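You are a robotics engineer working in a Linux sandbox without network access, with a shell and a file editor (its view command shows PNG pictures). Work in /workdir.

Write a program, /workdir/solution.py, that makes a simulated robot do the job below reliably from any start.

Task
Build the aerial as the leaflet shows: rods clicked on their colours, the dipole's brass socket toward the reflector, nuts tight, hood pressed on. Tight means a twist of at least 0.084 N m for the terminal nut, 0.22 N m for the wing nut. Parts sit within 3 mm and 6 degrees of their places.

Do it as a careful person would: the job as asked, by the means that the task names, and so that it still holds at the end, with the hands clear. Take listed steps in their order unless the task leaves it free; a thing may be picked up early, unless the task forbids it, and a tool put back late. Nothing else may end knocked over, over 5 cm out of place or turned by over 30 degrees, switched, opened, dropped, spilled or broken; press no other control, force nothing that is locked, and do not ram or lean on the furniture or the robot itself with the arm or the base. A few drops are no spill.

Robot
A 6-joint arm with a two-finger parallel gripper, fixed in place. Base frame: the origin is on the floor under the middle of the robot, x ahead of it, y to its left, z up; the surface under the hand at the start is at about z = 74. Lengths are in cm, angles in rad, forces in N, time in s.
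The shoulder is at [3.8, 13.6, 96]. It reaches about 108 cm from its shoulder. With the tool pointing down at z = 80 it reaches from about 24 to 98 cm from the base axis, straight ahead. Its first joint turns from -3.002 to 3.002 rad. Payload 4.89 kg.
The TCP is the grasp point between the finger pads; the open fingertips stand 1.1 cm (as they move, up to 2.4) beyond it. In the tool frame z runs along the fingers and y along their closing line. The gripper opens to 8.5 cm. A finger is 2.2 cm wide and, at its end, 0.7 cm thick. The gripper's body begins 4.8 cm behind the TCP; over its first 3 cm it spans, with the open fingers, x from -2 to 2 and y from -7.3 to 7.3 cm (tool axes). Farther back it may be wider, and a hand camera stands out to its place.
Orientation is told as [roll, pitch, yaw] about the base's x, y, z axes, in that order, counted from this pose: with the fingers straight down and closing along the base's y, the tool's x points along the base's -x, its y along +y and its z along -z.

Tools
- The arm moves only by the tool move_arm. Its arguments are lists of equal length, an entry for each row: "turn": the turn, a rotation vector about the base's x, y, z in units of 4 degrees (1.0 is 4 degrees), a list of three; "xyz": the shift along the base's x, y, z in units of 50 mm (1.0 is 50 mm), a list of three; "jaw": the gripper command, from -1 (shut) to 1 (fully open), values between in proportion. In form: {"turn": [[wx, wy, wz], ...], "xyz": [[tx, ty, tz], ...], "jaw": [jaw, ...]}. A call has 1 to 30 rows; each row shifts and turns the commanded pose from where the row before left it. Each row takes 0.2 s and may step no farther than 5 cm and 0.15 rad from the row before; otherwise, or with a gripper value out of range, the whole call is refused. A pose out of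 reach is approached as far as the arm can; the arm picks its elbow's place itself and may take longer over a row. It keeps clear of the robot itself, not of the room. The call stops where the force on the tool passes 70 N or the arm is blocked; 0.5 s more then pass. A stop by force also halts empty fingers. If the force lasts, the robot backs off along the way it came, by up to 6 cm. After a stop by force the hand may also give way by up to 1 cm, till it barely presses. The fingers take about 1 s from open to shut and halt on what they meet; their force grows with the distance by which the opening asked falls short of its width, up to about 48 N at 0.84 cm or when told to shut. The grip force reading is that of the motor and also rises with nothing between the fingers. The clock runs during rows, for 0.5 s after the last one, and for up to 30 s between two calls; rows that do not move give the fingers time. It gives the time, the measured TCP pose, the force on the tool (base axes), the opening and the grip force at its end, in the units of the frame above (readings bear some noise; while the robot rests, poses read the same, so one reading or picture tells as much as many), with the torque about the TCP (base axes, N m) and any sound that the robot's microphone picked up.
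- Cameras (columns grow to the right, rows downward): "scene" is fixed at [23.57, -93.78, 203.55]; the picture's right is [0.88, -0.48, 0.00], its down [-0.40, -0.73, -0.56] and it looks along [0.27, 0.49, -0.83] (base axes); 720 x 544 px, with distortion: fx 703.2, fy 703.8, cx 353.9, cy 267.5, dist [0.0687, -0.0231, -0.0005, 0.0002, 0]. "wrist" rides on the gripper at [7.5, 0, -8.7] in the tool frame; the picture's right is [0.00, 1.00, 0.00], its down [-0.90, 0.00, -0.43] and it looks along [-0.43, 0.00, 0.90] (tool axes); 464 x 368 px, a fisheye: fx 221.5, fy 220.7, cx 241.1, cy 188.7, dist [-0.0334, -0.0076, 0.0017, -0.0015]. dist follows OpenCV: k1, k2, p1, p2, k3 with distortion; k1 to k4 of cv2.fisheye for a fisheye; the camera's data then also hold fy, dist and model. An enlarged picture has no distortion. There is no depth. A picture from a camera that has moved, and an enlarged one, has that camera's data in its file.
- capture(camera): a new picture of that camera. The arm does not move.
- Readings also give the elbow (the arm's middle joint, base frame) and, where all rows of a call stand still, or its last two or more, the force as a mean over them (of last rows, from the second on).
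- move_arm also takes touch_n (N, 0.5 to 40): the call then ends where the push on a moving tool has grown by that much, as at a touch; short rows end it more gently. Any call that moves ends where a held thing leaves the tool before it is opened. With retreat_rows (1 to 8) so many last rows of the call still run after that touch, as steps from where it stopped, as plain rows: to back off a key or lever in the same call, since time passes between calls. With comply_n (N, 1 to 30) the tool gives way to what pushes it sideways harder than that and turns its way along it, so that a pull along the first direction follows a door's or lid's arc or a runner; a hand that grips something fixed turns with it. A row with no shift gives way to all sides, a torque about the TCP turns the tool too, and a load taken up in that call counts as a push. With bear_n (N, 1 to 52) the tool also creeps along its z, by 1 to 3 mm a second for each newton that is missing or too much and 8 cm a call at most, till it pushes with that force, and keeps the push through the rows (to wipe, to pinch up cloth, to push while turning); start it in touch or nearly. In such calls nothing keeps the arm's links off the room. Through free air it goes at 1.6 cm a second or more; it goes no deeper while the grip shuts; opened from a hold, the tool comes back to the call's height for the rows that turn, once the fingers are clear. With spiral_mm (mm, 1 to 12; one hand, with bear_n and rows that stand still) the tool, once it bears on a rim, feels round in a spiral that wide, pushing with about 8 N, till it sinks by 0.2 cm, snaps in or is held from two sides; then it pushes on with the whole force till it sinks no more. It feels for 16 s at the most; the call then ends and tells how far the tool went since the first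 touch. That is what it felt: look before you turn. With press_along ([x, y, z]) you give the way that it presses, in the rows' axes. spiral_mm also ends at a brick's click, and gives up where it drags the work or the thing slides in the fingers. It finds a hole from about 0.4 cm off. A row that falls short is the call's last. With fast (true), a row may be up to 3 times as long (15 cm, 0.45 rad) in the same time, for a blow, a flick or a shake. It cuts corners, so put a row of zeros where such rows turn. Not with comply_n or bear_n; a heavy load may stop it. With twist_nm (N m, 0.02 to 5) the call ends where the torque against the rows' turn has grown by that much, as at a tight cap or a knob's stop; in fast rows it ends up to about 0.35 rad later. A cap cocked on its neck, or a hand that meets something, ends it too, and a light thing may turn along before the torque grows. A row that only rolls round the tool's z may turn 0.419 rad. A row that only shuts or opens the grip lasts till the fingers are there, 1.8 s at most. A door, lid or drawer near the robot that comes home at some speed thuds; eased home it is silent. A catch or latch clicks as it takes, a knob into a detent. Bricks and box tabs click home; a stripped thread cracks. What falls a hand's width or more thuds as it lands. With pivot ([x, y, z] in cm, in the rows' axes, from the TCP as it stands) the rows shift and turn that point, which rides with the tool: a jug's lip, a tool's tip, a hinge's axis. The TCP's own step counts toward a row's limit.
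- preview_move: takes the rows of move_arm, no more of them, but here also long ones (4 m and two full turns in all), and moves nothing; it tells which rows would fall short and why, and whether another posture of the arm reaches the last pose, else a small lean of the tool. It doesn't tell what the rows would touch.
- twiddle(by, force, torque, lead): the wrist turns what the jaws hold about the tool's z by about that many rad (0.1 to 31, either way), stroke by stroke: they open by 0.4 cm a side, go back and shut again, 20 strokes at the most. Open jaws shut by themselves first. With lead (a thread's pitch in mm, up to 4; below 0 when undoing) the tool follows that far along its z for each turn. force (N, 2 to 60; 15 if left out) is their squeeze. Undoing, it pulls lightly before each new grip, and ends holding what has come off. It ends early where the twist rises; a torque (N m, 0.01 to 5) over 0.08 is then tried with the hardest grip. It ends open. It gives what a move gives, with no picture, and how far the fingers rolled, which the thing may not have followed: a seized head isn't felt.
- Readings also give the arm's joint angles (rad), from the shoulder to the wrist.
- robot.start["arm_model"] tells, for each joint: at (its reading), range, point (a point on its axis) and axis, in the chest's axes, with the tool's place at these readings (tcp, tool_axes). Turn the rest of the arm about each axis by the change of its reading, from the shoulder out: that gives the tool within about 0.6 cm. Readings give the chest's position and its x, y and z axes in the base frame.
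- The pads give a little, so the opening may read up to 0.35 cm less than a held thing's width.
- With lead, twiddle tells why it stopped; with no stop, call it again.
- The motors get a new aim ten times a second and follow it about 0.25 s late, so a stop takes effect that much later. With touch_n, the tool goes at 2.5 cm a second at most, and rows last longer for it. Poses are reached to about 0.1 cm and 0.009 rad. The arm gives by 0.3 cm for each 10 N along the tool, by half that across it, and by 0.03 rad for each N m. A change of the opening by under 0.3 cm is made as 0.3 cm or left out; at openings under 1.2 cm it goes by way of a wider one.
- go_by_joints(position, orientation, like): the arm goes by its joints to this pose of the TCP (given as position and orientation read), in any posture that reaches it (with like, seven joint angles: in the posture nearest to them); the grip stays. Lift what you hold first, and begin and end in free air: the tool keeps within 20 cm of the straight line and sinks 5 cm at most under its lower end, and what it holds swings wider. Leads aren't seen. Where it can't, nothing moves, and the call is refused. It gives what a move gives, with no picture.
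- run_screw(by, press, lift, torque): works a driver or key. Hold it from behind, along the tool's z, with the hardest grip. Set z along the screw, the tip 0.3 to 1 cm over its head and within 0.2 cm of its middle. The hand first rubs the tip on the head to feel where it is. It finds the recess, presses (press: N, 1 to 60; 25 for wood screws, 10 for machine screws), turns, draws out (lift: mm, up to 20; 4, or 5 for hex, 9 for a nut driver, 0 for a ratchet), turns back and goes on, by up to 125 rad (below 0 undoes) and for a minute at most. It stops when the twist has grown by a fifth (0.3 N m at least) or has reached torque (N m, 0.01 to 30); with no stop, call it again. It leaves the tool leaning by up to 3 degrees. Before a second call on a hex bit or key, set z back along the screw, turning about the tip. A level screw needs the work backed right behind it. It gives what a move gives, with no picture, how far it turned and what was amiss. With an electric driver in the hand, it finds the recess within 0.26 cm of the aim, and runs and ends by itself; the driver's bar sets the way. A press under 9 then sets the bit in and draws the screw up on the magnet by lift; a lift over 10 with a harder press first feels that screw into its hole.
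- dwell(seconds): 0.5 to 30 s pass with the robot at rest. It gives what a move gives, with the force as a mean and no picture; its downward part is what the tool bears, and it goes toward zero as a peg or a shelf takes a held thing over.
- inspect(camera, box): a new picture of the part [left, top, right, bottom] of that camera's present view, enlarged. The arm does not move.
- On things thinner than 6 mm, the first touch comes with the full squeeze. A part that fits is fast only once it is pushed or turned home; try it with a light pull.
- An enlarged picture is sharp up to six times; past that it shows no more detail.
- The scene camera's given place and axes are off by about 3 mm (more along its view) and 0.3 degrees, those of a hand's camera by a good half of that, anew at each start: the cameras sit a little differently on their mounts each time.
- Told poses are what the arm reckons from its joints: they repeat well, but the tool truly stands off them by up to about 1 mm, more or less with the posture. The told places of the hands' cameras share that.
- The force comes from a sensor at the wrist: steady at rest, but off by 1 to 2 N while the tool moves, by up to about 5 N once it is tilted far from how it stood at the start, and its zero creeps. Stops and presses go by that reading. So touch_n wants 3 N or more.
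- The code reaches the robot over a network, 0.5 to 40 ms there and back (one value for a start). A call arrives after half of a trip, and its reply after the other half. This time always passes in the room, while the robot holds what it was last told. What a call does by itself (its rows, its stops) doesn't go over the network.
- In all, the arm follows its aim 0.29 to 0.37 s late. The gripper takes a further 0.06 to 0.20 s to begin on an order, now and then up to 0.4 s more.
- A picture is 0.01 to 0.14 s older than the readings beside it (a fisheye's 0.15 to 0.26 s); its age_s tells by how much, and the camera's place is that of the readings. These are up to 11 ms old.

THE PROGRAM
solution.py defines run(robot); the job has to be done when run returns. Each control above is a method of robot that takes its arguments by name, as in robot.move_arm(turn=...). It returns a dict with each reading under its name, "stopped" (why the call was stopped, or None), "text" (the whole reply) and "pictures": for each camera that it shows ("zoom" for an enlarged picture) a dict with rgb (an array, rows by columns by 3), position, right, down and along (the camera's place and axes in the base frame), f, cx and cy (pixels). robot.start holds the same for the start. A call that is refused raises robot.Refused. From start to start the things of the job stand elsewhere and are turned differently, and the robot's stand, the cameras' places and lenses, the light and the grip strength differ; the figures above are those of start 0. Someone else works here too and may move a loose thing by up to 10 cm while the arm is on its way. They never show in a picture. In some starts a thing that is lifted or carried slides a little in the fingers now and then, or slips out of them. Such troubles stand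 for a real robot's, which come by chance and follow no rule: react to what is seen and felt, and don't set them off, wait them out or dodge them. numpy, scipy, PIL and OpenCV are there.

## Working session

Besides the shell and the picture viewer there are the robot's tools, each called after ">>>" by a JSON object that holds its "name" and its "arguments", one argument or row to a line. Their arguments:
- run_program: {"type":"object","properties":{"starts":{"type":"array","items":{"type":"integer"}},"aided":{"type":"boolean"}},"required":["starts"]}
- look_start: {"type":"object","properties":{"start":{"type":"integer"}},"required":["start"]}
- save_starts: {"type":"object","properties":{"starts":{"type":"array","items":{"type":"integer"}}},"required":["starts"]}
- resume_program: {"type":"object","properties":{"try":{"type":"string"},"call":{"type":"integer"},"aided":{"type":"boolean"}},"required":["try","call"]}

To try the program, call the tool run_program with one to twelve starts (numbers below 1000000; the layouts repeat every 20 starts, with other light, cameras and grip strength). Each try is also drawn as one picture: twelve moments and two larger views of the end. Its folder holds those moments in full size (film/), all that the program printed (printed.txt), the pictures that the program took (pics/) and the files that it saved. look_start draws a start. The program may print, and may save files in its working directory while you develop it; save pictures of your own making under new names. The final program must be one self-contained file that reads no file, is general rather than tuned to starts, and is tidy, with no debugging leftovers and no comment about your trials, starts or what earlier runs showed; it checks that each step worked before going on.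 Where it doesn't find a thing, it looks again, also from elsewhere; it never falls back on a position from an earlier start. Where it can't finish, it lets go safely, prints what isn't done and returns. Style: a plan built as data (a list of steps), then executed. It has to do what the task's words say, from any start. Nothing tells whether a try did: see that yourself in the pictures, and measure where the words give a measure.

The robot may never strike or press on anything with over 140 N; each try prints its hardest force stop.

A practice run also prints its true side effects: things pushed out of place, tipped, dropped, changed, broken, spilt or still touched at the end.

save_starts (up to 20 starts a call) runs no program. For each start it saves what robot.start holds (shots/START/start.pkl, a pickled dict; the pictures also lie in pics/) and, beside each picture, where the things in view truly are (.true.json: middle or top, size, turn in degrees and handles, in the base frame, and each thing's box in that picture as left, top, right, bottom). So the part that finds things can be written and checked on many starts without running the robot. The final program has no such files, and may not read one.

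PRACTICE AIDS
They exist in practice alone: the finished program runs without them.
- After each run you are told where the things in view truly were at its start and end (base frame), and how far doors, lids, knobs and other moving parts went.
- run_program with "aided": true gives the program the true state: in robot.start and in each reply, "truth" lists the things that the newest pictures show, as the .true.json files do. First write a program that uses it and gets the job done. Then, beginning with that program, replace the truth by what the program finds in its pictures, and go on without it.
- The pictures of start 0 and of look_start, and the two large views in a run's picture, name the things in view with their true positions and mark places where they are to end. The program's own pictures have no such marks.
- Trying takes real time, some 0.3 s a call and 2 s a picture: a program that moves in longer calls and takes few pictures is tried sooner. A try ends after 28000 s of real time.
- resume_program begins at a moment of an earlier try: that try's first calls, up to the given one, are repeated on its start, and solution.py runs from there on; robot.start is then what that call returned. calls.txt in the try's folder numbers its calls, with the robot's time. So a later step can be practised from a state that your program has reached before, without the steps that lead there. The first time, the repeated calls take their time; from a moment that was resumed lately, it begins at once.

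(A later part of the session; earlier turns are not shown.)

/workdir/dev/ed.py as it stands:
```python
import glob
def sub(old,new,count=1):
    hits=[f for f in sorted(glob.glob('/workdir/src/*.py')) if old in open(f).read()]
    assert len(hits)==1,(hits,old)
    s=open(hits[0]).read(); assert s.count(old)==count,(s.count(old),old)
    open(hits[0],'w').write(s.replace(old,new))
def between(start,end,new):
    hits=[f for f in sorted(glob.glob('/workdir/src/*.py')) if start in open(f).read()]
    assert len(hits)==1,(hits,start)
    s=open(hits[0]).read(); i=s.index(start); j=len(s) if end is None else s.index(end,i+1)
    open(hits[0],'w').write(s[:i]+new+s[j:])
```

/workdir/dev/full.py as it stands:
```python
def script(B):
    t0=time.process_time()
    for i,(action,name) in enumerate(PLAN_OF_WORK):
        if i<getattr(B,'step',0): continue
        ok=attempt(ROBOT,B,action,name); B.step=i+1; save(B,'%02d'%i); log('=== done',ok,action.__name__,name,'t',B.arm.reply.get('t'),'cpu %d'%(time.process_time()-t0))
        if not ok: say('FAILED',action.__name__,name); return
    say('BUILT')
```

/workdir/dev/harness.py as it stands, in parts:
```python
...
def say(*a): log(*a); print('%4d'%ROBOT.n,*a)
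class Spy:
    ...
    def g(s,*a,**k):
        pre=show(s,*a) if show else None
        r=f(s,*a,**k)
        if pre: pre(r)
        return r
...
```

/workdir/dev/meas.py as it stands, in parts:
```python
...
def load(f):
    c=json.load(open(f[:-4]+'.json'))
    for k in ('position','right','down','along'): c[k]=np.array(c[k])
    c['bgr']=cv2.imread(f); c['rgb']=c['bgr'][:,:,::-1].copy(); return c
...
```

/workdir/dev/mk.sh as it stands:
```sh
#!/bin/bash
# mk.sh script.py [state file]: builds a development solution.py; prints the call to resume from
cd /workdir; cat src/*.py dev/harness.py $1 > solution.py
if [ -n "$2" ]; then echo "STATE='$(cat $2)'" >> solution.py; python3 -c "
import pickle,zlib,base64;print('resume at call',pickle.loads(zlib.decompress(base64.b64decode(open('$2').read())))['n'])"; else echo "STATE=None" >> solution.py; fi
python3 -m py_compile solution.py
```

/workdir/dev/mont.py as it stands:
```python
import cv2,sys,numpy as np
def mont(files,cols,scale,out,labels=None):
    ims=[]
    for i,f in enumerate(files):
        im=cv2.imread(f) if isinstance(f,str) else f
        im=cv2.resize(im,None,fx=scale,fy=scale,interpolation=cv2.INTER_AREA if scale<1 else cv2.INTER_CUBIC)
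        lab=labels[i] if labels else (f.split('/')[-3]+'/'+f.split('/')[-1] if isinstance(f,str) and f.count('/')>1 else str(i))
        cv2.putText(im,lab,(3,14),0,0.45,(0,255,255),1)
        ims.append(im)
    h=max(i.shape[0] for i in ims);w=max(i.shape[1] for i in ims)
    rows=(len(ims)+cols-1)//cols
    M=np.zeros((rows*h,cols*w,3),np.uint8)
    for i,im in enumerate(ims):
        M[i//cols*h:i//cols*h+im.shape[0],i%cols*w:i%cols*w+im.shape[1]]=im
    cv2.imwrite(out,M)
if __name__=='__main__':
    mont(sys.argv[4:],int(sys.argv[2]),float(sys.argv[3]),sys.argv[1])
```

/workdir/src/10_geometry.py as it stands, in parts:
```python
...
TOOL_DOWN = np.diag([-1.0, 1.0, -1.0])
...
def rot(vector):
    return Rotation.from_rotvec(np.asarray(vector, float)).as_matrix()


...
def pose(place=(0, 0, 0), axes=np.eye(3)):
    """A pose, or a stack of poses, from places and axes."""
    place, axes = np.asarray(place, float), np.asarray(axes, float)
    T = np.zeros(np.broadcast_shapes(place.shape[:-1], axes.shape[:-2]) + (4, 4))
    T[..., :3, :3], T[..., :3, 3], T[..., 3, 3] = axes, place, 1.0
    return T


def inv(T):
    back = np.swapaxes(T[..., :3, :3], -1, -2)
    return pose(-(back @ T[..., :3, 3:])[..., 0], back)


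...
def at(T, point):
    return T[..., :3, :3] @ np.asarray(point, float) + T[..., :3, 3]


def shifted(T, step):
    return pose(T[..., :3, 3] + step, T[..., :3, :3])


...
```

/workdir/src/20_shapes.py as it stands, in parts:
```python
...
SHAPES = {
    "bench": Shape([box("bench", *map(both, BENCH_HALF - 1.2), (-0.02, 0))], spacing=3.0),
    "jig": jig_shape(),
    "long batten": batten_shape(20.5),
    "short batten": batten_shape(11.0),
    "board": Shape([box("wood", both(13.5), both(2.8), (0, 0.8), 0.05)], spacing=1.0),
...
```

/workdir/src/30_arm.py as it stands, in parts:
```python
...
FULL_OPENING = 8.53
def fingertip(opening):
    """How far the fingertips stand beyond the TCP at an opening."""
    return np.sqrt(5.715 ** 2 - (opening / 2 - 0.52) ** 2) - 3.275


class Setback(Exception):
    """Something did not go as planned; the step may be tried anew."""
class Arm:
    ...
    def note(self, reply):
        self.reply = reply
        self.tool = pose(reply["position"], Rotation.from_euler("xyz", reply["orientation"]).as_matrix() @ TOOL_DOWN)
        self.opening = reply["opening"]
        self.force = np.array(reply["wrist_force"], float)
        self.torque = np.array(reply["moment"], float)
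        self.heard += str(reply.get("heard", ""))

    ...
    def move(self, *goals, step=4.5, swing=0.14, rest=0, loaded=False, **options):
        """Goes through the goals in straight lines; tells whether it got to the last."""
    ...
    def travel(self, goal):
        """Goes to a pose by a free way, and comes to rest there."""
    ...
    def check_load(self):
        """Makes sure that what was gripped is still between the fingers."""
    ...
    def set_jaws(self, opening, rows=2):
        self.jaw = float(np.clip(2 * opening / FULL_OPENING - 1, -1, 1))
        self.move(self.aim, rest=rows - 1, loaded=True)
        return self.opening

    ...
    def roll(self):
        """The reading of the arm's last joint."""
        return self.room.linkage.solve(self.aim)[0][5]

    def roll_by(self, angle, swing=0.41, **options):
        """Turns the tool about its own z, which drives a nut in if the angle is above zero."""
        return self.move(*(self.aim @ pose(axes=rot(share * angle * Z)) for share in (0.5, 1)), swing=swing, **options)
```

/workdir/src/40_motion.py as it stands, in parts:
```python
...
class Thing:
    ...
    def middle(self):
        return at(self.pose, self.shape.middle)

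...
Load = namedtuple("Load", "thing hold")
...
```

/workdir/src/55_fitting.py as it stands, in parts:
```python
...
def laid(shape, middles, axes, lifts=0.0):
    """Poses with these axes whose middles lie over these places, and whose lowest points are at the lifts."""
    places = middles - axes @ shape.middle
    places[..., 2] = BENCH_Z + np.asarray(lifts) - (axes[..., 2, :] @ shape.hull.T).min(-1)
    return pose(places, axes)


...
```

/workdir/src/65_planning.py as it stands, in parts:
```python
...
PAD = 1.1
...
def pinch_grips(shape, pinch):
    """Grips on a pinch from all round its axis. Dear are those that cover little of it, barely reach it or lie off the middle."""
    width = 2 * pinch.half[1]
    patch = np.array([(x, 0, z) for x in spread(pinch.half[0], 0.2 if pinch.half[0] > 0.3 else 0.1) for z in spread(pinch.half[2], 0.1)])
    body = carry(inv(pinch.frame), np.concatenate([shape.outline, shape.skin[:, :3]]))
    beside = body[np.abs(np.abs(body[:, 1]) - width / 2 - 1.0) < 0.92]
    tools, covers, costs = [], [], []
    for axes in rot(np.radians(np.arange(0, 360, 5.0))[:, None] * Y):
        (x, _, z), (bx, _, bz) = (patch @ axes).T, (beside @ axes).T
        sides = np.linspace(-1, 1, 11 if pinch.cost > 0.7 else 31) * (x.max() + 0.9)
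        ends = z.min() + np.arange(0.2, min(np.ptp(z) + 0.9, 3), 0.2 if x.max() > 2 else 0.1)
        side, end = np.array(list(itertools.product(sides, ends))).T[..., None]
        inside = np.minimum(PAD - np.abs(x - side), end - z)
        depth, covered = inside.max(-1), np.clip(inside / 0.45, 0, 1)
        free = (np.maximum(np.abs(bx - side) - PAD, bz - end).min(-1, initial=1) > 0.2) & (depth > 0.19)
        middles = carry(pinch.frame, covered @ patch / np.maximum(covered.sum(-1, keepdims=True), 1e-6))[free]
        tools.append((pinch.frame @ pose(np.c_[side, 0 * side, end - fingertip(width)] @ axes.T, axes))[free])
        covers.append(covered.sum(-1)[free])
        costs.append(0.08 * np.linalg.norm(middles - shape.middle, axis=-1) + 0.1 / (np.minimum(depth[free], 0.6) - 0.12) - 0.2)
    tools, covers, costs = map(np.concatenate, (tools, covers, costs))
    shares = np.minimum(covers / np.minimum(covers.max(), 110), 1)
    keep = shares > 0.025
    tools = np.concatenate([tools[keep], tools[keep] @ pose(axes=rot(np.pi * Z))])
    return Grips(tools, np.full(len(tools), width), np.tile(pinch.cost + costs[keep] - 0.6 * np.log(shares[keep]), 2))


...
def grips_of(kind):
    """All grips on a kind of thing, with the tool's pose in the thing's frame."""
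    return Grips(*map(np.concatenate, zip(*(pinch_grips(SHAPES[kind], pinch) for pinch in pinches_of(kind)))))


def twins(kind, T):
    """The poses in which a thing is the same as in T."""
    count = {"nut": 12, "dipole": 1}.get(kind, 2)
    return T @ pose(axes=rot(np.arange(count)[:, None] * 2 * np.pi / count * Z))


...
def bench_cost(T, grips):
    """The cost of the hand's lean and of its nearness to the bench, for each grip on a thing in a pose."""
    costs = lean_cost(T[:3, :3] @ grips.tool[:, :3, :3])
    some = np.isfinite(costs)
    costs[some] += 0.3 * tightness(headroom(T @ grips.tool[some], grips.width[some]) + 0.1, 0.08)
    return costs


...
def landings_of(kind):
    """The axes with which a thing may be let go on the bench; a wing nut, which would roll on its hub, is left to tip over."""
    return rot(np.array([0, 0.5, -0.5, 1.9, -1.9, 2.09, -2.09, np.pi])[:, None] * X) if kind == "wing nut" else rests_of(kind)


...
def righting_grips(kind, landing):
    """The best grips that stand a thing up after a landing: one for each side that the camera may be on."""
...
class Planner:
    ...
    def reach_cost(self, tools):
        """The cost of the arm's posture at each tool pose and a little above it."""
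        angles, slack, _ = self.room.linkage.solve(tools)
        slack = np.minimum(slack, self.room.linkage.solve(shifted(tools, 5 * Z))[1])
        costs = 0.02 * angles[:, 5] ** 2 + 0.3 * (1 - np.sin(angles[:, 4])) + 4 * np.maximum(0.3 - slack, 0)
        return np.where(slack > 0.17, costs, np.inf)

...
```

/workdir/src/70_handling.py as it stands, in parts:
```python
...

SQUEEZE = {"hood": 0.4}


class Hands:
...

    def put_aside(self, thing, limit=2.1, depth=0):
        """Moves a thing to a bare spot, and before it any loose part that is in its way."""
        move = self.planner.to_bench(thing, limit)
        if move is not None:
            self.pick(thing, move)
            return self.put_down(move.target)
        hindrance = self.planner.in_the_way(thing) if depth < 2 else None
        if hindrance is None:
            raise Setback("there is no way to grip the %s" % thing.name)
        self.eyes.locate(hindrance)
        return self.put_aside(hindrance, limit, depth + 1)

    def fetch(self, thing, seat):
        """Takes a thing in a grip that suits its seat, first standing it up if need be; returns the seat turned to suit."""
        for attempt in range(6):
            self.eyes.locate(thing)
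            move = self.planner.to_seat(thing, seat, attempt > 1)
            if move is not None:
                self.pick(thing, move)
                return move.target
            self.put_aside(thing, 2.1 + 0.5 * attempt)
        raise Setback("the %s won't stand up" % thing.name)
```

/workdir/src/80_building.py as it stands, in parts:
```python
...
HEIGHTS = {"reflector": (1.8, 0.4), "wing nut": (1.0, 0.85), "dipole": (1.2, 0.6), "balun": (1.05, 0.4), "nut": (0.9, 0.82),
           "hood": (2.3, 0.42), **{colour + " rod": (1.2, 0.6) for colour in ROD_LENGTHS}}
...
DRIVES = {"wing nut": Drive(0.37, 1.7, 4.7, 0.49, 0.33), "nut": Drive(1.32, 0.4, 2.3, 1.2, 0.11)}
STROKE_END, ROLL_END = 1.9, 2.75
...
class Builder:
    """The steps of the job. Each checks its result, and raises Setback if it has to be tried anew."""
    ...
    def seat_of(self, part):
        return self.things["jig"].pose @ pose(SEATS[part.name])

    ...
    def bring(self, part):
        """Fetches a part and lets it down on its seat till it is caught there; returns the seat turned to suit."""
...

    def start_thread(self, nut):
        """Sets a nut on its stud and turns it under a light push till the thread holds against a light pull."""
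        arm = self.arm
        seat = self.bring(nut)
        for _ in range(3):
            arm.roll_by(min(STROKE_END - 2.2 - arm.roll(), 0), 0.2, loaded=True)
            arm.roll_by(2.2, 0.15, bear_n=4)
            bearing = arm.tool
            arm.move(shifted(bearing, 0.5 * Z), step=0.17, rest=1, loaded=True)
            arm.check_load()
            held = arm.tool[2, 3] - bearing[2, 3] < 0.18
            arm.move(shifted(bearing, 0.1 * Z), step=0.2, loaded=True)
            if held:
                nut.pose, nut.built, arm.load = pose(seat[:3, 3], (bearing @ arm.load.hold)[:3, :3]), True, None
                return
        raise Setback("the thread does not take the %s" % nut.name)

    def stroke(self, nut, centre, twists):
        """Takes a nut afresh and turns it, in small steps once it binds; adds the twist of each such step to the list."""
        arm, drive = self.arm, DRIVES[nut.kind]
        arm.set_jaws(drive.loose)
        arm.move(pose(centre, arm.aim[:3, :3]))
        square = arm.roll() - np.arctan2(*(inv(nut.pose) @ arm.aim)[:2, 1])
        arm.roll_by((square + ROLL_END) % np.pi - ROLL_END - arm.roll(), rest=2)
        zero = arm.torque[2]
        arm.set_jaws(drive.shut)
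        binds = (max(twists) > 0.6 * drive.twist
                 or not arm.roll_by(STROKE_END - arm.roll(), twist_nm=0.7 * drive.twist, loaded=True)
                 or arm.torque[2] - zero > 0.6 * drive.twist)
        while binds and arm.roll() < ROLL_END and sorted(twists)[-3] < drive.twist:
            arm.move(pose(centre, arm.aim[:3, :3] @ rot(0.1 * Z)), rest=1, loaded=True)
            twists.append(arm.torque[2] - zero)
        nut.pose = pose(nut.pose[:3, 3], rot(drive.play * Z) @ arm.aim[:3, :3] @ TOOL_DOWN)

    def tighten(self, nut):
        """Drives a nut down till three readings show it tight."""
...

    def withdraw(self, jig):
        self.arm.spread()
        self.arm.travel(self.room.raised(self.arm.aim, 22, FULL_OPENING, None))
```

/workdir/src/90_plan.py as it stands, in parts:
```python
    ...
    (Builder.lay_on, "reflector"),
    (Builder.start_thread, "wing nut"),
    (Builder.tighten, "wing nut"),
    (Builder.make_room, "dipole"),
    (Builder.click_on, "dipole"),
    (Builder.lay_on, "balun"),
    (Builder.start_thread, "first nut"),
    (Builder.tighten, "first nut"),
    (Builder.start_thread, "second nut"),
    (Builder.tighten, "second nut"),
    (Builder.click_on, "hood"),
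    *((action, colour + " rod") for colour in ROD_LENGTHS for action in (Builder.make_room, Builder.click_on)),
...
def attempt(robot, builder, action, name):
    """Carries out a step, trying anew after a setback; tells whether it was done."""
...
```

```bash
cd /workdir; sed -n 196,290p runs/037_start69/log.txt | grep -v "  gripped " | cut -c1-210
```

```text
 880 === done True make_room yellow rod t 1244.0 cpu 85
 889 study yellow rod True [77.3 25.3 75.0] tilt 89 lift 0.00 ERR [0.11 0.01 0.00] tilt 90/90
 889 pick yellow rod w2.52 lean 0/0 hold [-0.73 0.00 1.65] out [0.0 -0.0 3.0] to [52.6 42.1 75.0] tilt 89
 897   in_hand yellow rod near [-0.01 0.03 0.00][0.0 -0.0 0.0] 0.53 far [-0.12 0.03 0.18][0.0 -1.6 0.0] 0.61 ERR [0.13 0.00 0.07] tilt 90/90
 899     move_arm {'touch_n': 3} 8 p [52.17 42.09 76.65] F [0.9 0.3 1.1] M [-0.06 0.18 -0.01] op 2.56 stopped in row 8: touch 
 911 study yellow rod True [52.9 42.0 75.0] tilt 89 lift -0.00 ERR [0.09 0.05 0.00] tilt 90/90
 911 pick yellow rod w2.52 lean 44/45 hold [-0.94 -0.00 2.15] out [0.0 0.0 3.0] to [52.9 42.0 75.2] tilt 0
 915     move_arm {'touch_n': 5} 8 p [54.31 41.62 77.73] F [-0.9 -0.5 -1.6] M [0.08 0.17 0.05] op 3.56 stopped in row 8: touch 
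 916 SETBACK the fingers met something on their way to the yellow rod op [3.56, None, 3.56, 3.56]
 925 study yellow rod True [52.9 41.9 75.0] tilt 89 lift 0.00 ERR [0.13 0.03 0.01] tilt 90/90
 925 pick yellow rod w2.52 lean 44/45 hold [0.94 0.00 2.15] out [0.0 0.0 3.0] to [52.9 42.0 75.2] tilt 0
 934   in_hand yellow rod near [0.05 0.02 0.00][0.0 -0.1 -0.0] 0.38 far [-0.11 0.02 -0.22][0.0 1.5 -0.0] 0.53 ERR [-0.01 0.02 0.10] tilt 0/0
 936     move_arm {'touch_n': 3} 8 p [54.80 41.46 76.49] F [-1.4 -1.9 -0.3] M [0.21 -0.01 -0.10] op 2.56 stopped in row 7: touch 
 948 study yellow rod True [53.0 42.0 75.5] tilt 0 lift 0.00 ERR [0.14 -0.04 0.00] tilt 0/0
 948 pick yellow rod w2.00 lean 0/0 hold [-0.00 -0.00 2.52] out [0.0 0.0 3.0] to [66.4 -17.5 80.0] tilt 0
 955     move_arm {} 25 p [55.82 38.53 93.95] F [0.6 1.0 0.3] M [-0.13 0.13 -0.03] op 1.04 stopped in row 6: the held thing left the tool heard: thud
 956 SETBACK the yellow rod slipped out of the fingers op [2.0, 2.0, 1.04, 1.04]
 977 identify missing []
 986 study yellow rod True [64.6 35.4 75.0] tilt 89 lift 0.00 ERR [0.05 0.03 0.01] tilt 90/90
 986 pick yellow rod w2.52 lean 44/45 hold [0.94 0.00 2.25] out [0.0 0.0 3.0] to [55.8 42.0 75.2] tilt 0
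 994   in_hand yellow rod near [-0.12 0.05 -0.00][0.0 0.0 -0.0] 0.43 far [0.03 0.05 -0.24][-0.0 1.3 0.0] 0.52 ERR [0.12 -0.00 -0.19] tilt 0/1
 996     move_arm {'touch_n': 3} 8 p [57.32 40.41 76.48] F [-0.4 -0.5 -0.6] M [0.11 0.06 0.05] op 2.56 stopped in row 8: touch 
1008 study yellow rod True [55.8 42.0 75.5] tilt 0 lift 0.01 ERR [0.11 0.03 0.01] tilt 0/0
1008 pick yellow rod w2.00 lean 0/0 hold [-0.00 -0.00 2.52] out [0.0 0.0 3.0] to [66.4 -17.5 80.0] tilt 0
1016   in_hand yellow rod near [-0.04 0.05 -0.00][0.0 -0.0 0.0] 0.37 far [0.40 0.08 0.49][0.0 5.5 -0.0] 0.50 ERR [0.11 0.06 1.03] tilt 1/1
1018     move_arm {'touch_n': 5} 9 p [66.33 -17.55 84.25] F [1.2 1.3 -0.8] M [-0.19 0.18 0.00] op 2.0 stopped in row 4: touch 
1020     move_arm {'bear_n': 8, 'spiral_mm': 4, 'press_along': [0, 0, -1]} 10 p [66.25 -17.55 84.00] F [0.5 0.7 0.8] M [-0.15 0.12 0.00] op 2.0 stopped in row 10: it sank and bears again, or is held from two si
1023     move_arm {'touch_n': 5} 8 p [66.29 -17.54 84.01] F [1.1 0.3 0.4] M [-0.04 0.20 0.00] op 2.0 stopped in row 4: touch 
1025     move_arm {'bear_n': 8, 'spiral_mm': 4, 'press_along': [0, 0, -1]} 10 p [66.25 -17.57 83.99] F [1.9 1.1 1.2] M [-0.09 0.21 0.00] op 2.0 stopped in row 10: it sank and bears again, or is held from two si
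1028     move_arm {'touch_n': 5} 8 p [66.33 -17.55 83.98] F [1.3 0.3 -0.4] M [-0.03 0.13 0.02] op 2.0 stopped in row 4: touch 
1030     move_arm {'bear_n': 8, 'spiral_mm': 4, 'press_along': [0, 0, -1]} 10 p [66.24 -17.52 83.97] F [1.1 0.2 -0.1] M [-0.07 0.15 0.00] op 2.0 stopped in row 10: it sank and bears again, or is held from two s
1033     move_arm {'touch_n': 5} 8 p [66.35 -17.56 83.97] F [0.8 0.5 0.2] M [-0.06 0.16 0.00] op 2.0 stopped in row 4: touch 
1035     move_arm {'bear_n': 8, 'spiral_mm': 4, 'press_along': [0, 0, -1]} 10 p [66.26 -17.59 83.97] F [1.8 1.0 1.1] M [-0.07 0.25 -0.01] op 2.0 stopped in row 10: it sank and bears again, or is held from two s
1037 SETBACK the yellow rod does not go onto its seat op [2.0, 2.0, 2.0, 2.0]
1040     move_arm {'touch_n': 3} 20 p [52.86 -32.95 79.03] F [0.6 -0.2 0.2] M [0.00 0.12 0.01] op 2.0 stopped in row 9: touch 
1051 study yellow rod True [52.9 -32.9 75.6] tilt 1 lift 0.10 ERR [0.04 0.03 0.13] tilt 1/0
1051 pick yellow rod w2.00 lean 1/0 hold [-0.00 -0.00 2.52] out [0.0 0.0 3.0] to [66.4 -17.5 80.0] tilt 0
1059   in_hand yellow rod near [0.04 0.04 0.00][0.0 -0.0 -0.0] 0.46 far [0.15 0.06 -0.10][-0.0 4.9 0.0] 0.52 ERR [-0.10 0.04 0.13] tilt 0/1
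1061     move_arm {'touch_n': 5} 9 p [66.34 -17.56 83.96] F [0.4 0.2 0.1] M [-0.04 0.11 0.02] op 2.0 stopped in row 5: touch 
1063     move_arm {'bear_n': 8, 'spiral_mm': 4, 'press_along': [0, 0, -1]} 10 p [66.24 -17.45 83.07] F [1.1 -0.4 0.0] M [-0.09 0.10 0.01] op 2.0 stopped in row 10: it sank and bears again, or is held from two s
1066     move_arm {'touch_n': 5} 3 p [66.24 -17.58 83.05] F [0.2 -0.6 0.4] M [0.09 0.04 0.02] op 2.0 stopped in row 3: touch 
1067   brought yellow rod [0.01 -0.18 0.27]
1073     move_arm {'touch_n': 3} 13 p [66.40 -17.59 84.32] F [1.4 -0.4 0.8] M [0.07 0.21 0.03] op 0.0 stopped in row 7: touch 
1077     move_arm {} 2 p [66.43 -17.55 84.21] F [-2.5 1.2 15.5] M [0.14 0.26 0.00] op 0.0  heard: snap
1078 === done True click_on yellow rod t 1523.4 cpu 101
1078 === done True make_room green rod t 1523.4 cpu 101
1087 study green rod True [49.9 -6.0 75.0] tilt 89 lift -0.00 ERR [0.13 0.02 -0.00] tilt 90/90
1087 pick green rod w2.52 lean 0/0 hold [-0.73 -0.00 1.65] out [-0.0 -0.0 3.0] to [49.6 -26.9 75.0] tilt 89
1095   in_hand green rod near [0.02 0.00 0.00][0.0 0.0 0.0] 0.41 far [-0.11 0.00 0.17][0.0 -0.4 -0.0] 0.63 ERR [0.09 0.02 -0.04] tilt 90/90
1097     move_arm {'touch_n': 3} 8 p [49.21 -26.84 76.67] F [0.4 0.0 0.2] M [0.00 0.10 0.02] op 2.56 stopped in row 8: touch 
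1109 study green rod True [50.0 -27.0 75.0] tilt 89 lift 0.00 ERR [0.16 -0.03 0.00] tilt 90/90
1109 pick green rod w2.52 lean 44/45 hold [-0.94 -0.00 2.15] out [0.0 -0.0 3.0] to [52.9 -33.0 75.2] tilt 0
1113     move_arm {'touch_n': 5} 8 p [51.10 -27.33 77.52] F [-1.0 -0.7 -0.7] M [0.09 0.05 0.00] op 3.56 stopped in row 8: touch 
1114 SETBACK the fingers met something on their way to the green rod op [3.56, None, 3.56, 3.56]
1123 study green rod True [50.0 -27.0 75.0] tilt 89 lift 0.00 ERR [0.13 -0.04 0.00] tilt 90/90
1123 pick green rod w2.52 lean 0/0 hold [-0.73 -0.00 1.65] out [0.0 0.0 3.0] to [49.6 -26.9 75.0] tilt 89
1131   in_hand green rod near [0.03 0.02 0.00][0.0 -0.0 0.0] 0.46 far [-0.09 0.02 0.19][0.0 -0.2 -0.0] 0.60 ERR [0.13 0.03 -0.01] tilt 90/90
1133     move_arm {'touch_n': 3} 8 p [49.20 -26.91 76.69] F [0.6 0.3 0.7] M [-0.05 0.12 0.01] op 2.56 stopped in row 8: touch 
1145 study green rod True [49.9 -27.0 75.0] tilt 89 lift -0.00 ERR [0.12 -0.02 0.00] tilt 90/90
1145 pick green rod w2.52 lean 44/45 hold [-0.94 -0.00 2.15] out [0.0 0.0 3.0] to [52.9 -33.0 75.2] tilt 0
1149     move_arm {'touch_n': 5} 9 p [51.32 -27.45 77.73] F [-0.7 -0.9 -1.5] M [0.12 0.16 -0.01] op 3.52 stopped in row 9: touch 
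1150 SETBACK the fingers met something on their way to the green rod op [3.52, None, 3.52, 3.52]
1159 study green rod True [50.1 -27.1 75.0] tilt 89 lift 0.00 ERR [0.16 -0.05 0.00] tilt 90/90
1159 pick green rod w2.52 lean 0/0 hold [-0.73 -0.00 1.65] out [0.0 0.0 3.0] to [49.6 -26.9 75.0] tilt 89
1163     move_arm {'touch_n': 5} 9 p [49.37 -26.89 77.50] F [0.6 0.3 0.1] M [-0.05 0.15 0.01] op 3.48 stopped in row 8: touch 
1164 SETBACK the fingers met something on their way to the green rod op [3.48, None, 3.48, 3.48]
1173 study green rod True [50.1 -27.1 75.0] tilt 89 lift 0.00 ERR [0.18 0.01 0.00] tilt 90/90
1173 pick green rod w2.52 lean 0/0 hold [0.73 0.00 1.65] out [0.0 -0.0 3.0] to [53.1 -32.9 75.0] tilt 89
1182   in_hand green rod near [-0.07 -0.05 -0.00][-0.0 0.0 0.0] 0.33 far [-0.22 -0.05 -0.06][0.0 7.3 -0.0] 0.42 ERR [0.01 -0.03 0.03] tilt 90/90
1184     move_arm {'touch_n': 3} 8 p [53.45 -32.77 76.70] F [0.4 0.1 0.9] M [-0.01 0.11 0.03] op 2.56 stopped in row 8: touch 
1196 study green rod True [53.0 -32.9 75.0] tilt 89 lift 0.00 ERR [0.09 -0.02 0.00] tilt 90/90
1196 pick green rod w2.52 lean 44/45 hold [0.94 0.00 2.15] out [0.0 0.0 3.0] to [52.9 -33.0 75.2] tilt 0
1205   in_hand green rod near [0.01 0.05 -0.00][-0.0 0.0 0.0] 0.36 far [-0.16 -0.01 0.25][-0.0 -2.7 -0.0] 0.36 ERR [-0.04 -0.01 -0.06] tilt 0/0
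1207     move_arm {'touch_n': 3} 8 p [50.81 -33.57 76.48] F [1.6 2.5 0.0] M [-0.19 0.21 -0.22] op 2.56 stopped in row 8: touch 
1219 study green rod True [52.9 -33.0 75.5] tilt 0 lift 0.00 ERR [0.13 0.02 0.00] tilt 0/0
1219 pick green rod w2.00 lean 0/0 hold [0.00 0.00 2.52] out [-0.0 0.0 3.0] to [66.4 -23.0 80.0] tilt 0
1227   in_hand green rod near [-0.07 0.06 -0.00][0.0 0.0 -0.0] 0.41 far [0.13 0.04 -0.20][0.0 3.8 0.0] 0.45 ERR [0.07 0.04 -0.06] tilt 0/0
1229     move_arm {'touch_n': 5} 9 p [66.35 -23.09 83.22] F [0.4 0.2 0.5] M [0.03 0.11 0.04] op 2.0 stopped in row 9: touch 
1230   brought green rod [0.00 0.01 0.41]
1236     move_arm {'touch_n': 3} 13 p [66.44 -23.03 84.33] F [-0.1 -0.2 0.7] M [0.04 0.04 0.01] op 0.0 stopped in row 7: touch 
1241     move_arm {} 2 p [66.45 -23.04 84.19] F [-2.0 1.4 20.2] M [0.04 0.24 -0.02] op 0.0  heard: snap
1242 === done True click_on green rod t 1723.4 cpu 115
1242 === done True make_room blue rod t 1723.4 cpu 115
1251 study blue rod True [61.9 27.3 75.1] tilt 87 lift -0.01 ERR [0.08 0.04 0.10] tilt 87/90
```

```bash
cd /workdir; cat > dev/t30.py <<'E'
exec(open('/workdir/dev/lib.py').read())
for k in ('green rod','wing nut','nut','dipole','balun','reflector','hood'):
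    sh=SHAPES[k]; g=grips_of(k); up=(g.tool[:,2,2]<-.9999)
    c=g.cost+bench_cost(laid(sh,np.zeros(3),np.eye(3)),g)+np.where(up,0,np.inf); i=c.argmin()
    print(k,len(g.cost),'upright w%.2f'%g.width[i],at(inv(g.tool[i]),sh.middle).round(2),'%.2f'%c[i])
    for l in range(1,len(landings_of(k))):
        print('   ',l,['w%.2f %s %.2f'%(w,at(inv(T),sh.middle).round(2),c) for T,w,c in righting_grips(k,l)])
E
timeout 200 python3 dev/t30.py > tmp/g0.txt; cp src/65_planning.py tmp/65_old.py; python3 - <<'E'
import sys; sys.path.insert(0,'dev')
from ed import *
sub('''        free = (np.maximum(np.abs(bx - side) - PAD, bz - end).min(-1, initial=1) > 0.2) & (depth > 0.19)
''','''        leeway = np.maximum(np.abs(bx - side) - PAD, bz - end).min(-1, initial=1)
        free = (leeway > 0.2) & (depth > 0.19)
''')
sub('''        costs.append(0.08 * np.linalg.norm(middles - shape.middle, axis=-1) + 0.1 / (np.minimum(depth[free], 0.6) - 0.12) - 0.2)
''','''        risk = sum(0.1 / (np.minimum(margin[free], 0.6) - 0.12) - 0.2 for margin in (depth, leeway))
        costs.append(0.08 * np.linalg.norm(middles - shape.middle, axis=-1) + risk)
''')
sub('''Dear are those that cover little of it, barely reach it or lie off the middle."""''','''Dear are those that cover little of it, leave no margin or lie off the middle."""''')
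E
timeout 200 python3 dev/t30.py > tmp/g1.txt; diff tmp/g0.txt tmp/g1.txt; echo; cat tmp/g1.txt
```

```text
2,3c2,3
<     1 ['w2.52 [-0.94  0.    2.15] 1.26', 'w2.52 [0.94 0.   2.15] 1.26']
<     2 ['w2.52 [0.94 0.   2.15] 1.26', 'w2.52 [-0.94 -0.    2.15] 1.26']
---
>     1 ['w2.52 [1.08 0.   2.17] 1.82', 'w2.52 [-1.08  0.    2.17] 1.82']
>     2 ['w2.52 [1.08 0.   2.17] 1.82', 'w2.52 [-1.08 -0.    2.17] 1.82']
5,11c5,11
< wing nut 177860 upright w3.70 [ 0.48 -0.    2.25] 0.39
<     1 ['w3.70 [ 0.48 -0.    2.25] 0.43', 'w3.70 [-0.48 -0.    2.25] 0.43']
<     2 ['w3.70 [ 0.48 -0.    2.25] 0.43', 'w3.70 [-0.48 -0.    2.25] 0.43']
<     3 ['w3.70 [0.35 0.   2.3 ] 2.11', 'w3.70 [-0.35 -0.    2.3 ] 2.11']
<     4 ['w3.70 [ 0.35 -0.    2.3 ] 2.11', 'w3.70 [-0.35 -0.    2.3 ] 2.11']
<     5 ['w3.70 [0.35 0.   2.3 ] 2.11', 'w3.70 [-0.35 -0.    2.3 ] 2.11']
<     6 ['w3.70 [ 0.35 -0.    2.3 ] 2.11', 'w3.70 [-0.35 -0.    2.3 ] 2.11']
---
> wing nut 177860 upright w3.70 [ 0.48 -0.    2.25] 0.40
>     1 ['w3.70 [ 0.48 -0.    2.25] 0.44', 'w3.70 [-0.48 -0.    2.25] 0.44']
>     2 ['w3.70 [ 0.48 -0.    2.25] 0.44', 'w3.70 [-0.48 -0.    2.25] 0.44']
>     3 ['w3.70 [0.35 0.   2.3 ] 2.12', 'w3.70 [-0.35 -0.    2.3 ] 2.12']
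>     4 ['w3.70 [ 0.35 -0.    2.3 ] 2.12', 'w3.70 [-0.35 -0.    2.3 ] 2.12']
>     5 ['w3.70 [0.35 0.   2.3 ] 2.12', 'w3.70 [-0.35 -0.    2.3 ] 2.12']
>     6 ['w3.70 [ 0.35 -0.    2.3 ] 2.12', 'w3.70 [-0.35 -0.    2.3 ] 2.12']
13,15c13,15
< nut 145192 upright w1.32 [0.53 0.   1.79] 0.30
<     1 ['w1.32 [0.29 0.   2.48] 1.60', 'w1.32 [-0.29  0.    2.48] 1.60']
<     2 ['w1.32 [0.29 0.   2.48] 1.60', 'w1.32 [-0.29 -0.    2.48] 1.60']
---
> nut 145192 upright w1.32 [0.53 0.   1.79] 0.31
>     1 ['w1.32 [0.29 0.   2.48] 1.61', 'w1.32 [-0.29  0.    2.48] 1.61']
>     2 ['w1.32 [0.29 0.   2.48] 1.61', 'w1.32 [-0.29 -0.    2.48] 1.61']
17,19c17,19
< dipole 234568 upright w4.20 [-1.72 -0.5   1.29] 0.18
<     1 ['w7.40 [-0.82 -0.    0.67] 1.03', 'w7.40 [0.82 0.   0.67] 1.02']
<     2 ['w7.40 [-0.06  0.    1.32] 1.00', 'w7.40 [0.06 0.   1.32] 1.00']
---
> dipole 234568 upright w4.20 [-2.29 -0.5   1.29] 0.23
>     1 ['w7.40 [0.95 0.   0.63] 1.52', 'w7.40 [-0.95 -0.    0.63] 1.52']
>     2 ['w7.40 [-0.24  0.    1.34] 1.49', 'w7.40 [0.24 0.   1.34] 1.49']
21,23c21,23
< balun 35312 upright w1.80 [0.25 0.   2.23] 0.12
<     1 ['w1.30 [0.56 0.   2.45] 1.16', 'w1.30 [-0.56 -0.    2.45] 1.16']
<     2 ['w1.30 [-0.56  0.    2.45] 1.16', 'w1.30 [0.56 0.   2.45] 1.16']
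---
> balun 35312 upright w1.80 [0.17 0.   2.33] 0.50
>     1 ['w1.30 [0.66 0.   2.56] 1.78', 'w1.30 [-0.66 -0.    2.56] 1.78']
>     2 ['w1.30 [-0.66  0.    2.56] 1.78', 'w1.30 [0.66 0.   2.56] 1.78']
25c25
< reflector 56566 upright w1.80 [0.   0.   2.33] 0.38
---
> reflector 56566 upright w1.80 [0.   0.   2.33] 0.39
29,33c29,33
< hood 132632 upright w4.20 [0.   0.   1.72] 0.08
<     1 ['w4.20 [0.3  0.   2.66] 0.40', 'w4.20 [-0.3   0.    2.66] 0.40']
<     2 ['w7.40 [0.47 0.   1.44] 0.68', 'w7.40 [-0.47 -0.    1.44] 0.68']
<     3 ['w4.20 [0.3  0.   2.66] 0.40', 'w4.20 [-0.3  -0.    2.66] 0.40']
<     4 ['w7.40 [-0.47  0.    1.44] 0.68', 'w7.40 [0.47 0.   1.44] 0.68']
---
> hood 132632 upright w4.20 [0.   0.   1.72] 0.09
>     1 ['w4.20 [0.3  0.   2.66] 0.41', 'w4.20 [-0.3   0.    2.66] 0.41']
>     2 ['w7.40 [0.47 0.   1.44] 0.69', 'w7.40 [-0.47 -0.    1.44] 0.69']
>     3 ['w4.20 [0.3  0.   2.66] 0.41', 'w4.20 [-0.3  -0.    2.66] 0.41']
>     4 ['w7.40 [-0.47  0.    1.44] 0.69', 'w7.40 [0.47 0.   1.44] 0.69']

green rod 292438 upright w2.00 [0.   0.   2.12] 0.09
    1 ['w2.52 [1.08 0.   2.17] 1.82', 'w2.52 [-1.08  0.    2.17] 1.82']
    2 ['w2.52 [1.08 0.   2.17] 1.82', 'w2.52 [-1.08 -0.    2.17] 1.82']
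    3 []
wing nut 177860 upright w3.70 [ 0.48 -0.    2.25] 0.40
    1 ['w3.70 [ 0.48 -0.    2.25] 0.44', 'w3.70 [-0.48 -0.    2.25] 0.44']
    2 ['w3.70 [ 0.48 -0.    2.25] 0.44', 'w3.70 [-0.48 -0.    2.25] 0.44']
    3 ['w3.70 [0.35 0.   2.3 ] 2.12', 'w3.70 [-0.35 -0.    2.3 ] 2.12']
    4 ['w3.70 [ 0.35 -0.    2.3 ] 2.12', 'w3.70 [-0.35 -0.    2.3 ] 2.12']
    5 ['w3.70 [0.35 0.   2.3 ] 2.12', 'w3.70 [-0.35 -0.    2.3 ] 2.12']
    6 ['w3.70 [ 0.35 -0.    2.3 ] 2.12', 'w3.70 [-0.35 -0.    2.3 ] 2.12']
    7 []
nut 145192 upright w1.32 [0.53 0.   1.79] 0.31
    1 ['w1.32 [0.29 0.   2.48] 1.61', 'w1.32 [-0.29  0.    2.48] 1.61']
    2 ['w1.32 [0.29 0.   2.48] 1.61', 'w1.32 [-0.29 -0.    2.48] 1.61']
    3 []
dipole 234568 upright w4.20 [-2.29 -0.5   1.29] 0.23
    1 ['w7.40 [0.95 0.   0.63] 1.52', 'w7.40 [-0.95 -0.    0.63] 1.52']
    2 ['w7.40 [-0.24  0.    1.34] 1.49', 'w7.40 [0.24 0.   1.34] 1.49']
    3 []
balun 35312 upright w1.80 [0.17 0.   2.33] 0.50
    1 ['w1.30 [0.66 0.   2.56] 1.78', 'w1.30 [-0.66 -0.    2.56] 1.78']
    2 ['w1.30 [-0.66  0.    2.56] 1.78', 'w1.30 [0.66 0.   2.56] 1.78']
    3 []
reflector 56566 upright w1.80 [0.   0.   2.33] 0.39
    1 []
    2 []
    3 []
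hood 132632 upright w4.20 [0.   0.   1.72] 0.09
    1 ['w4.20 [0.3  0.   2.66] 0.41', 'w4.20 [-0.3   0.    2.66] 0.41']
    2 ['w7.40 [0.47 0.   1.44] 0.69', 'w7.40 [-0.47 -0.    1.44] 0.69']
    3 ['w4.20 [0.3  0.   2.66] 0.41', 'w4.20 [-0.3  -0.    2.66] 0.41']
    4 ['w7.40 [-0.47  0.    1.44] 0.69', 'w7.40 [0.47 0.   1.44] 0.69']
    5 []
```

```bash
cd /workdir; python3 - <<'E'
import sys; sys.path.insert(0,'dev')
from ed import *
sub('def put_aside(self, thing, limit=2.1, depth=0):','def put_aside(self, thing, limit=FAIR_COST, depth=0):')
sub('self.put_aside(thing, 2.1 + 0.5 * attempt)','self.put_aside(thing, FAIR_COST + 0.5 * attempt)')
sub('''SQUEEZE = {"hood": 0.4}
''','''SQUEEZE = {"hood": 0.4}
FAIR_COST = 2.5
''')
between('''    def start_thread(self, nut):''','''    def stroke(self''','''    def regain(self, nut):
        """Feels whether a nut sits on its stud already, as it may after a setback, and if so grips it there."""
        arm, drive, place = self.arm, DRIVES[nut.kind], self.seat_of(nut)[:3, 3]
        tools = twins("nut", pose(place + (drive.tips + fingertip(drive.shut)) * Z, TOOL_DOWN))
        tool = tools[self.planner.reach_cost(tools).argmin()]
        nut.pose, nut.built = None, False
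        arm.set_jaws(drive.loose, 3)
        arm.travel(shifted(tool, 3.5 * Z))
        if arm.move(tool, step=0.5, touch_n=5) and arm.set_jaws(0.4, 5) > 0.9:
            axes = tool[:3, :3] @ TOOL_DOWN @ rot((arm.opening > 2.5) * np.pi / 2 * Z)
            arm.load, arm.gripped = Load(nut, inv(arm.tool) @ pose(place + HEIGHTS[nut.kind][1] * Z, axes)), arm.opening
        else:
            arm.set_jaws(drive.loose)
            arm.move(shifted(tool, 3.5 * Z))

    def start_thread(self, nut):
        """Turns a nut on its stud under a light push till the thread holds it against a light pull."""
        arm = self.arm
        for _ in range(3):
            arm.roll_by(min(STROKE_END - 2.2 - arm.roll(), 0), 0.2, loaded=True)
            arm.check_load()
            arm.roll_by(2.2, 0.15, bear_n=4)
            arm.check_load()
            bearing = arm.tool
            arm.move(shifted(bearing, 0.5 * Z), step=0.17, rest=1, loaded=True)
            arm.check_load()
            held = arm.tool[2, 3] - bearing[2, 3] < 0.18
            arm.move(shifted(bearing, 0.1 * Z), step=0.2, loaded=True)
            if held:
                nut.pose, nut.built, arm.load = pose(self.seat_of(nut)[:3, 3], (bearing @ arm.load.hold)[:3, :3]), True, None
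                return
        raise Setback("the thread does not take the %s" % nut.name)

''')
sub('''    def withdraw(self, jig):''','''    def screw_on(self, nut):
        if nut.built or nut.pose is None:
            self.regain(nut)
        if not self.arm.load:
            self.bring(nut)
        self.start_thread(nut)
        self.tighten(nut)

    def withdraw(self, jig):''')
sub('''    (Builder.start_thread, "wing nut"),
    (Builder.tighten, "wing nut"),
''','''    (Builder.screw_on, "wing nut"),
''')
sub('''    (Builder.start_thread, "first nut"),
    (Builder.tighten, "first nut"),
    (Builder.start_thread, "second nut"),
    (Builder.tighten, "second nut"),
''','''    (Builder.screw_on, "first nut"),
    (Builder.screw_on, "second nut"),
''')
E
cat > dev/r1.py <<'E'
def script(B):
    ROBOT.n=241; arm=B.arm; arm.note(ROBOT.start); arm.aim=arm.tool; arm.jaw=2*2.8/FULL_OPENING-1; arm.load=None
    nut=B.things['wing nut']; nut.pose=None
    say(attempt(ROBOT,B,Builder.screw_on,'wing nut'))
E
python3 - <<'E'
import sys; sys.path.insert(0,'/workdir/dev')
E
dev/mk.sh dev/r1.py runs/037_start63/state_02.txt; grep "stroke\|brought" runs/037_start66/log.txt | head -50 | cut -c1-200
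```

```text
resume at call 197
 155   brought reflector [-0.05 -0.03 -0.05]
 199   brought wing nut [-0.02 -0.02 0.65]
 208   stroke wing nut [0.05 0.03 -0.16] [-1.9 -1.6 0.5] []
 213   stroke wing nut [0.03 0.01 -0.02] [-0.1 -0.1 -0.3] []
 218   stroke wing nut [0.03 0.03 -0.02] [0.3 -0.1 0.6] []
 223   stroke wing nut [0.02 0.02 -0.04] [0.1 -0.2 0.3] []
 228   stroke wing nut [0.02 -0.01 0.01] [0.0 0.1 0.2] []
 233   stroke wing nut [0.00 0.06 -0.00] [1.1 0.3 0.2] []
 238   stroke wing nut [0.03 0.00 0.03] [2.4 -0.7 0.0] []
 243   stroke wing nut [0.02 0.00 0.01] [0.7 -0.3 0.3] []
 248   stroke wing nut [0.00 0.03 -0.00] [2.3 1.3 0.1] []
 253   stroke wing nut [0.03 0.05 -0.02] [1.2 -0.1 -0.4] []
 258   stroke wing nut [0.02 -0.02 0.01] [2.2 -1.1 -0.4] []
 263   stroke wing nut [0.03 -0.04 0.01] [0.0 -0.2 -0.1] []
 275   stroke wing nut [0.04 0.06 0.06] [0.5 -0.9 0.3] [-0.01 -0.01 -0.01 0.05 0.48 0.64 0.74]
 301   brought dipole [0.03 0.01 0.13]
 335   brought balun [-0.01 -0.04 0.12]
 402   brought first nut [-0.00 -0.04 0.58]
 411   stroke first nut [-0.01 0.00 -0.16] [-6.8 -2.6 0.2] []
 416   stroke first nut [0.03 0.12 -0.06] [4.7 4.2 0.7] []
 421   stroke first nut [0.04 0.08 -0.05] [2.6 1.2 0.3] []
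 426   stroke first nut [0.04 0.13 0.01] [0.2 3.3 0.4] []
 431   stroke first nut [0.07 0.14 0.00] [2.7 5.0 0.1] []
 436   stroke first nut [0.07 0.12 -0.04] [3.0 5.7 0.3] []
 441   stroke first nut [0.04 0.11 -0.02] [0.6 3.3 0.0] []
 446   stroke first nut [0.04 0.12 -0.03] [1.3 3.7 0.0] []
 454   stroke first nut [-0.01 0.06 -0.04] [0.6 -0.5 0.8] [0.16 0.14 0.21]
 534   brought second nut [0.02 -0.01 0.57]
 568   stroke second nut [-0.01 0.04 -0.12] [2.3 2.0 -2.7] [0.02 0.02 0.03 0.01 0.01 0.03 0.02 0.04 0.04 0.02 0.01 0.01 0.02 0.05 0.06 0.03 0.02 0.02 0.04 0.03 0.04 0.03 0.00 0.02 0.02]
 573   stroke second nut [0.08 0.10 -0.04] [3.2 4.8 0.7] []
 578   stroke second nut [0.03 0.05 0.06] [3.2 1.9 0.4] []
 583   stroke second nut [0.02 0.04 0.03] [3.1 2.0 0.7] []
 588   stroke second nut [0.02 0.05 -0.02] [2.7 2.4 0.9] []
 593   stroke second nut [0.02 0.04 -0.05] [1.9 1.8 0.8] []
 598   stroke second nut [0.03 0.05 -0.07] [2.3 1.8 0.5] []
 603   stroke second nut [0.04 0.07 -0.04] [1.8 1.9 0.6] []
 611   stroke second nut [0.02 0.03 -0.02] [1.7 -0.2 -0.1] [0.14 0.12 0.17]
 638   brought hood [0.03 -0.05 0.23]
 676   brought red rod [0.06 -0.08 0.19]
 732   brought orange rod [-0.04 0.11 0.20]
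 789   brought yellow rod [0.04 -0.03 0.41]
 820   brought green rod [0.01 -0.04 0.45]
 853   brought blue rod [0.02 0.03 0.51]
```

>>> {"name": "resume_program", "arguments": {
  "try": "037_start63",
  "call": 241
}}

```text
start 63: the program ran to its end; ended at 465 s after 75 calls; force stops 0; side effects: none; picture: runs/038_start63/film.png
truly, at the start (base frame, cm): reflector bar middle [58.3, -15.3, 75.0], turned 1.0 degrees; balun board middle [64.2, -18.2, 74.6], turned 103.0 degrees; wing nut middle [96.2, -26.6, 74.7], turned -54.0 degrees; folded dipole middle [89.4, 10.0, 76.1], turned -4.0 degrees; terminal nut middle [95.5, 5.7, 74.6], turned 45.0 degrees; terminal nut middle [89.7, -5.0, 74.6], turned -137.0 degrees; weather hood middle [75.9, -27.8, 76.2], turned 38.0 degrees; director rod middle [66.9, 23.4, 75.0], turned -60.0 degrees; director rod middle [89.2, 34.4, 75.0], turned 165.0 degrees; director rod middle [79.6, 24.7, 75.6], turned -24.0 degrees; director rod middle [63.6, 69.6, 75.0], turned 92.0 degrees; director rod middle [67.2, 37.2, 75.0], turned -104.0 degrees
truly, at the end (base frame, cm): reflector bar middle [81.3, 37.8, 79.8], turned 90.0 degrees; balun board middle [64.2, -18.2, 74.6], turned 103.0 degrees; wing nut middle [81.3, 37.8, 81.7], turned 63.0 degrees; folded dipole middle [89.4, 10.0, 76.1], turned -4.0 degrees; terminal nut middle [95.5, 5.7, 74.6], turned 45.0 degrees; terminal nut middle [89.7, -5.0, 74.6], turned -137.0 degrees; weather hood middle [75.9, -27.8, 76.2], turned 38.0 degrees; director rod middle [66.9, 23.4, 75.0], turned -60.0 degrees; director rod middle [66.8, 5.1, 75.5], turned -165.0 degrees; director rod middle [63.8, -3.9, 75.0], turned 15.0 degrees; director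 rod middle [63.6, 69.6, 75.0], turned 92.0 degrees; director rod middle [63.9, 35.1, 75.5], turned 165.0 degrees; long batten middle [68.1, 56.1, 75.2], turned -95.0 degrees; leaflet middle [113.2, 23.3, 87.3], turned -81.0 degrees
 316 True
```

```bash
cd /workdir; cat runs/038_start63/log.txt | cut -c1-200; grep -h "stroke" runs/037_start6[29]/log.txt | grep -v "\[\]" | cut -c1-220
```

```text
 247     move_arm {'bear_n': 4} 16 p [81.29 37.86 83.47] F [1.1 6.2 2.9] M [-0.11 -0.03 0.03] op 1.23  
 254   stroke wing nut [0.04 -0.19 -0.18] [-0.7 0.7 -1.3] []
 259   stroke wing nut [-0.05 -0.01 -0.09] [-1.9 -0.4 -1.1] []
 264   stroke wing nut [-0.01 0.02 -0.02] [-1.6 -1.9 -0.3] []
 269   stroke wing nut [0.01 0.03 -0.01] [-1.9 -1.1 -0.5] []
 274   stroke wing nut [0.02 0.01 -0.04] [-1.2 -1.7 -0.3] []
 279   stroke wing nut [-0.02 0.02 -0.03] [-1.6 -1.6 -0.7] []
 284   stroke wing nut [-0.03 -0.01 -0.03] [-1.8 -2.2 -1.2] []
 289   stroke wing nut [-0.05 0.01 -0.01] [-0.1 0.8 -1.0] []
 294   stroke wing nut [-0.04 0.02 -0.04] [-1.8 -1.3 -1.1] []
 299   stroke wing nut [-0.03 -0.04 -0.02] [0.1 -0.6 -0.4] []
 304   stroke wing nut [-0.05 0.01 -0.03] [-1.9 -1.1 -0.7] []
 309     move_arm {'twist_nm': 0.23099999999999998} 10 p [81.31 37.84 83.54] F [-0.2 0.0 -0.4] M [0.01 -0.04 0.00] op 1.52 stopped in row 5: the torque grew by the amount asked 
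 314   stroke wing nut [0.03 -0.02 0.05] [1.1 0.6 -0.8] [0.02 0.00 0.43 0.52 0.63]
 316 True
 642   stroke wing nut [0.01 0.05 0.03] [0.4 -0.5 0.3] [-0.01 0.00 -0.02 0.04 0.49 0.67 0.75]
 817   stroke first nut [-0.01 -0.09 -0.05] [0.7 0.2 0.5] [0.10 0.12 0.14 0.18]
 922   stroke second nut [0.00 -0.03 0.01] [0.6 -0.3 0.2] [0.02 0.03 0.06 0.09 0.11 0.13 0.18]
 278   stroke wing nut [0.02 0.03 0.01] [-1.3 -1.7 1.1] [0.01 0.03 0.48 0.60 0.62]
 468   stroke first nut [-0.05 0.07 -0.04] [0.3 -0.2 0.1] [0.08 0.13 0.21 0.24]
 709   stroke second nut [-0.05 0.07 -0.06] [4.4 2.3 -1.5] [0.03 0.05 0.03 0.01 0.03 0.01 -0.01 0.01 0.01 0.04 0.03 -0.01 0.02 0.01 0.00 0.02 0.03 0.06 0.02 0.04 -0.01 0.05 0.02 0.04]
 754   stroke second nut [-0.03 0.13 -0.00] [1.2 -0.3 1.1] [0.07 0.10 0.15 0.19 0.19]
```

```bash
cd /workdir; dev/mk.sh dev/full.py; df -h /workdir | tail -1; du -sh runs
```

```text
/dev/vda        252G  2.1G   80G   3% /
584M	runs
```

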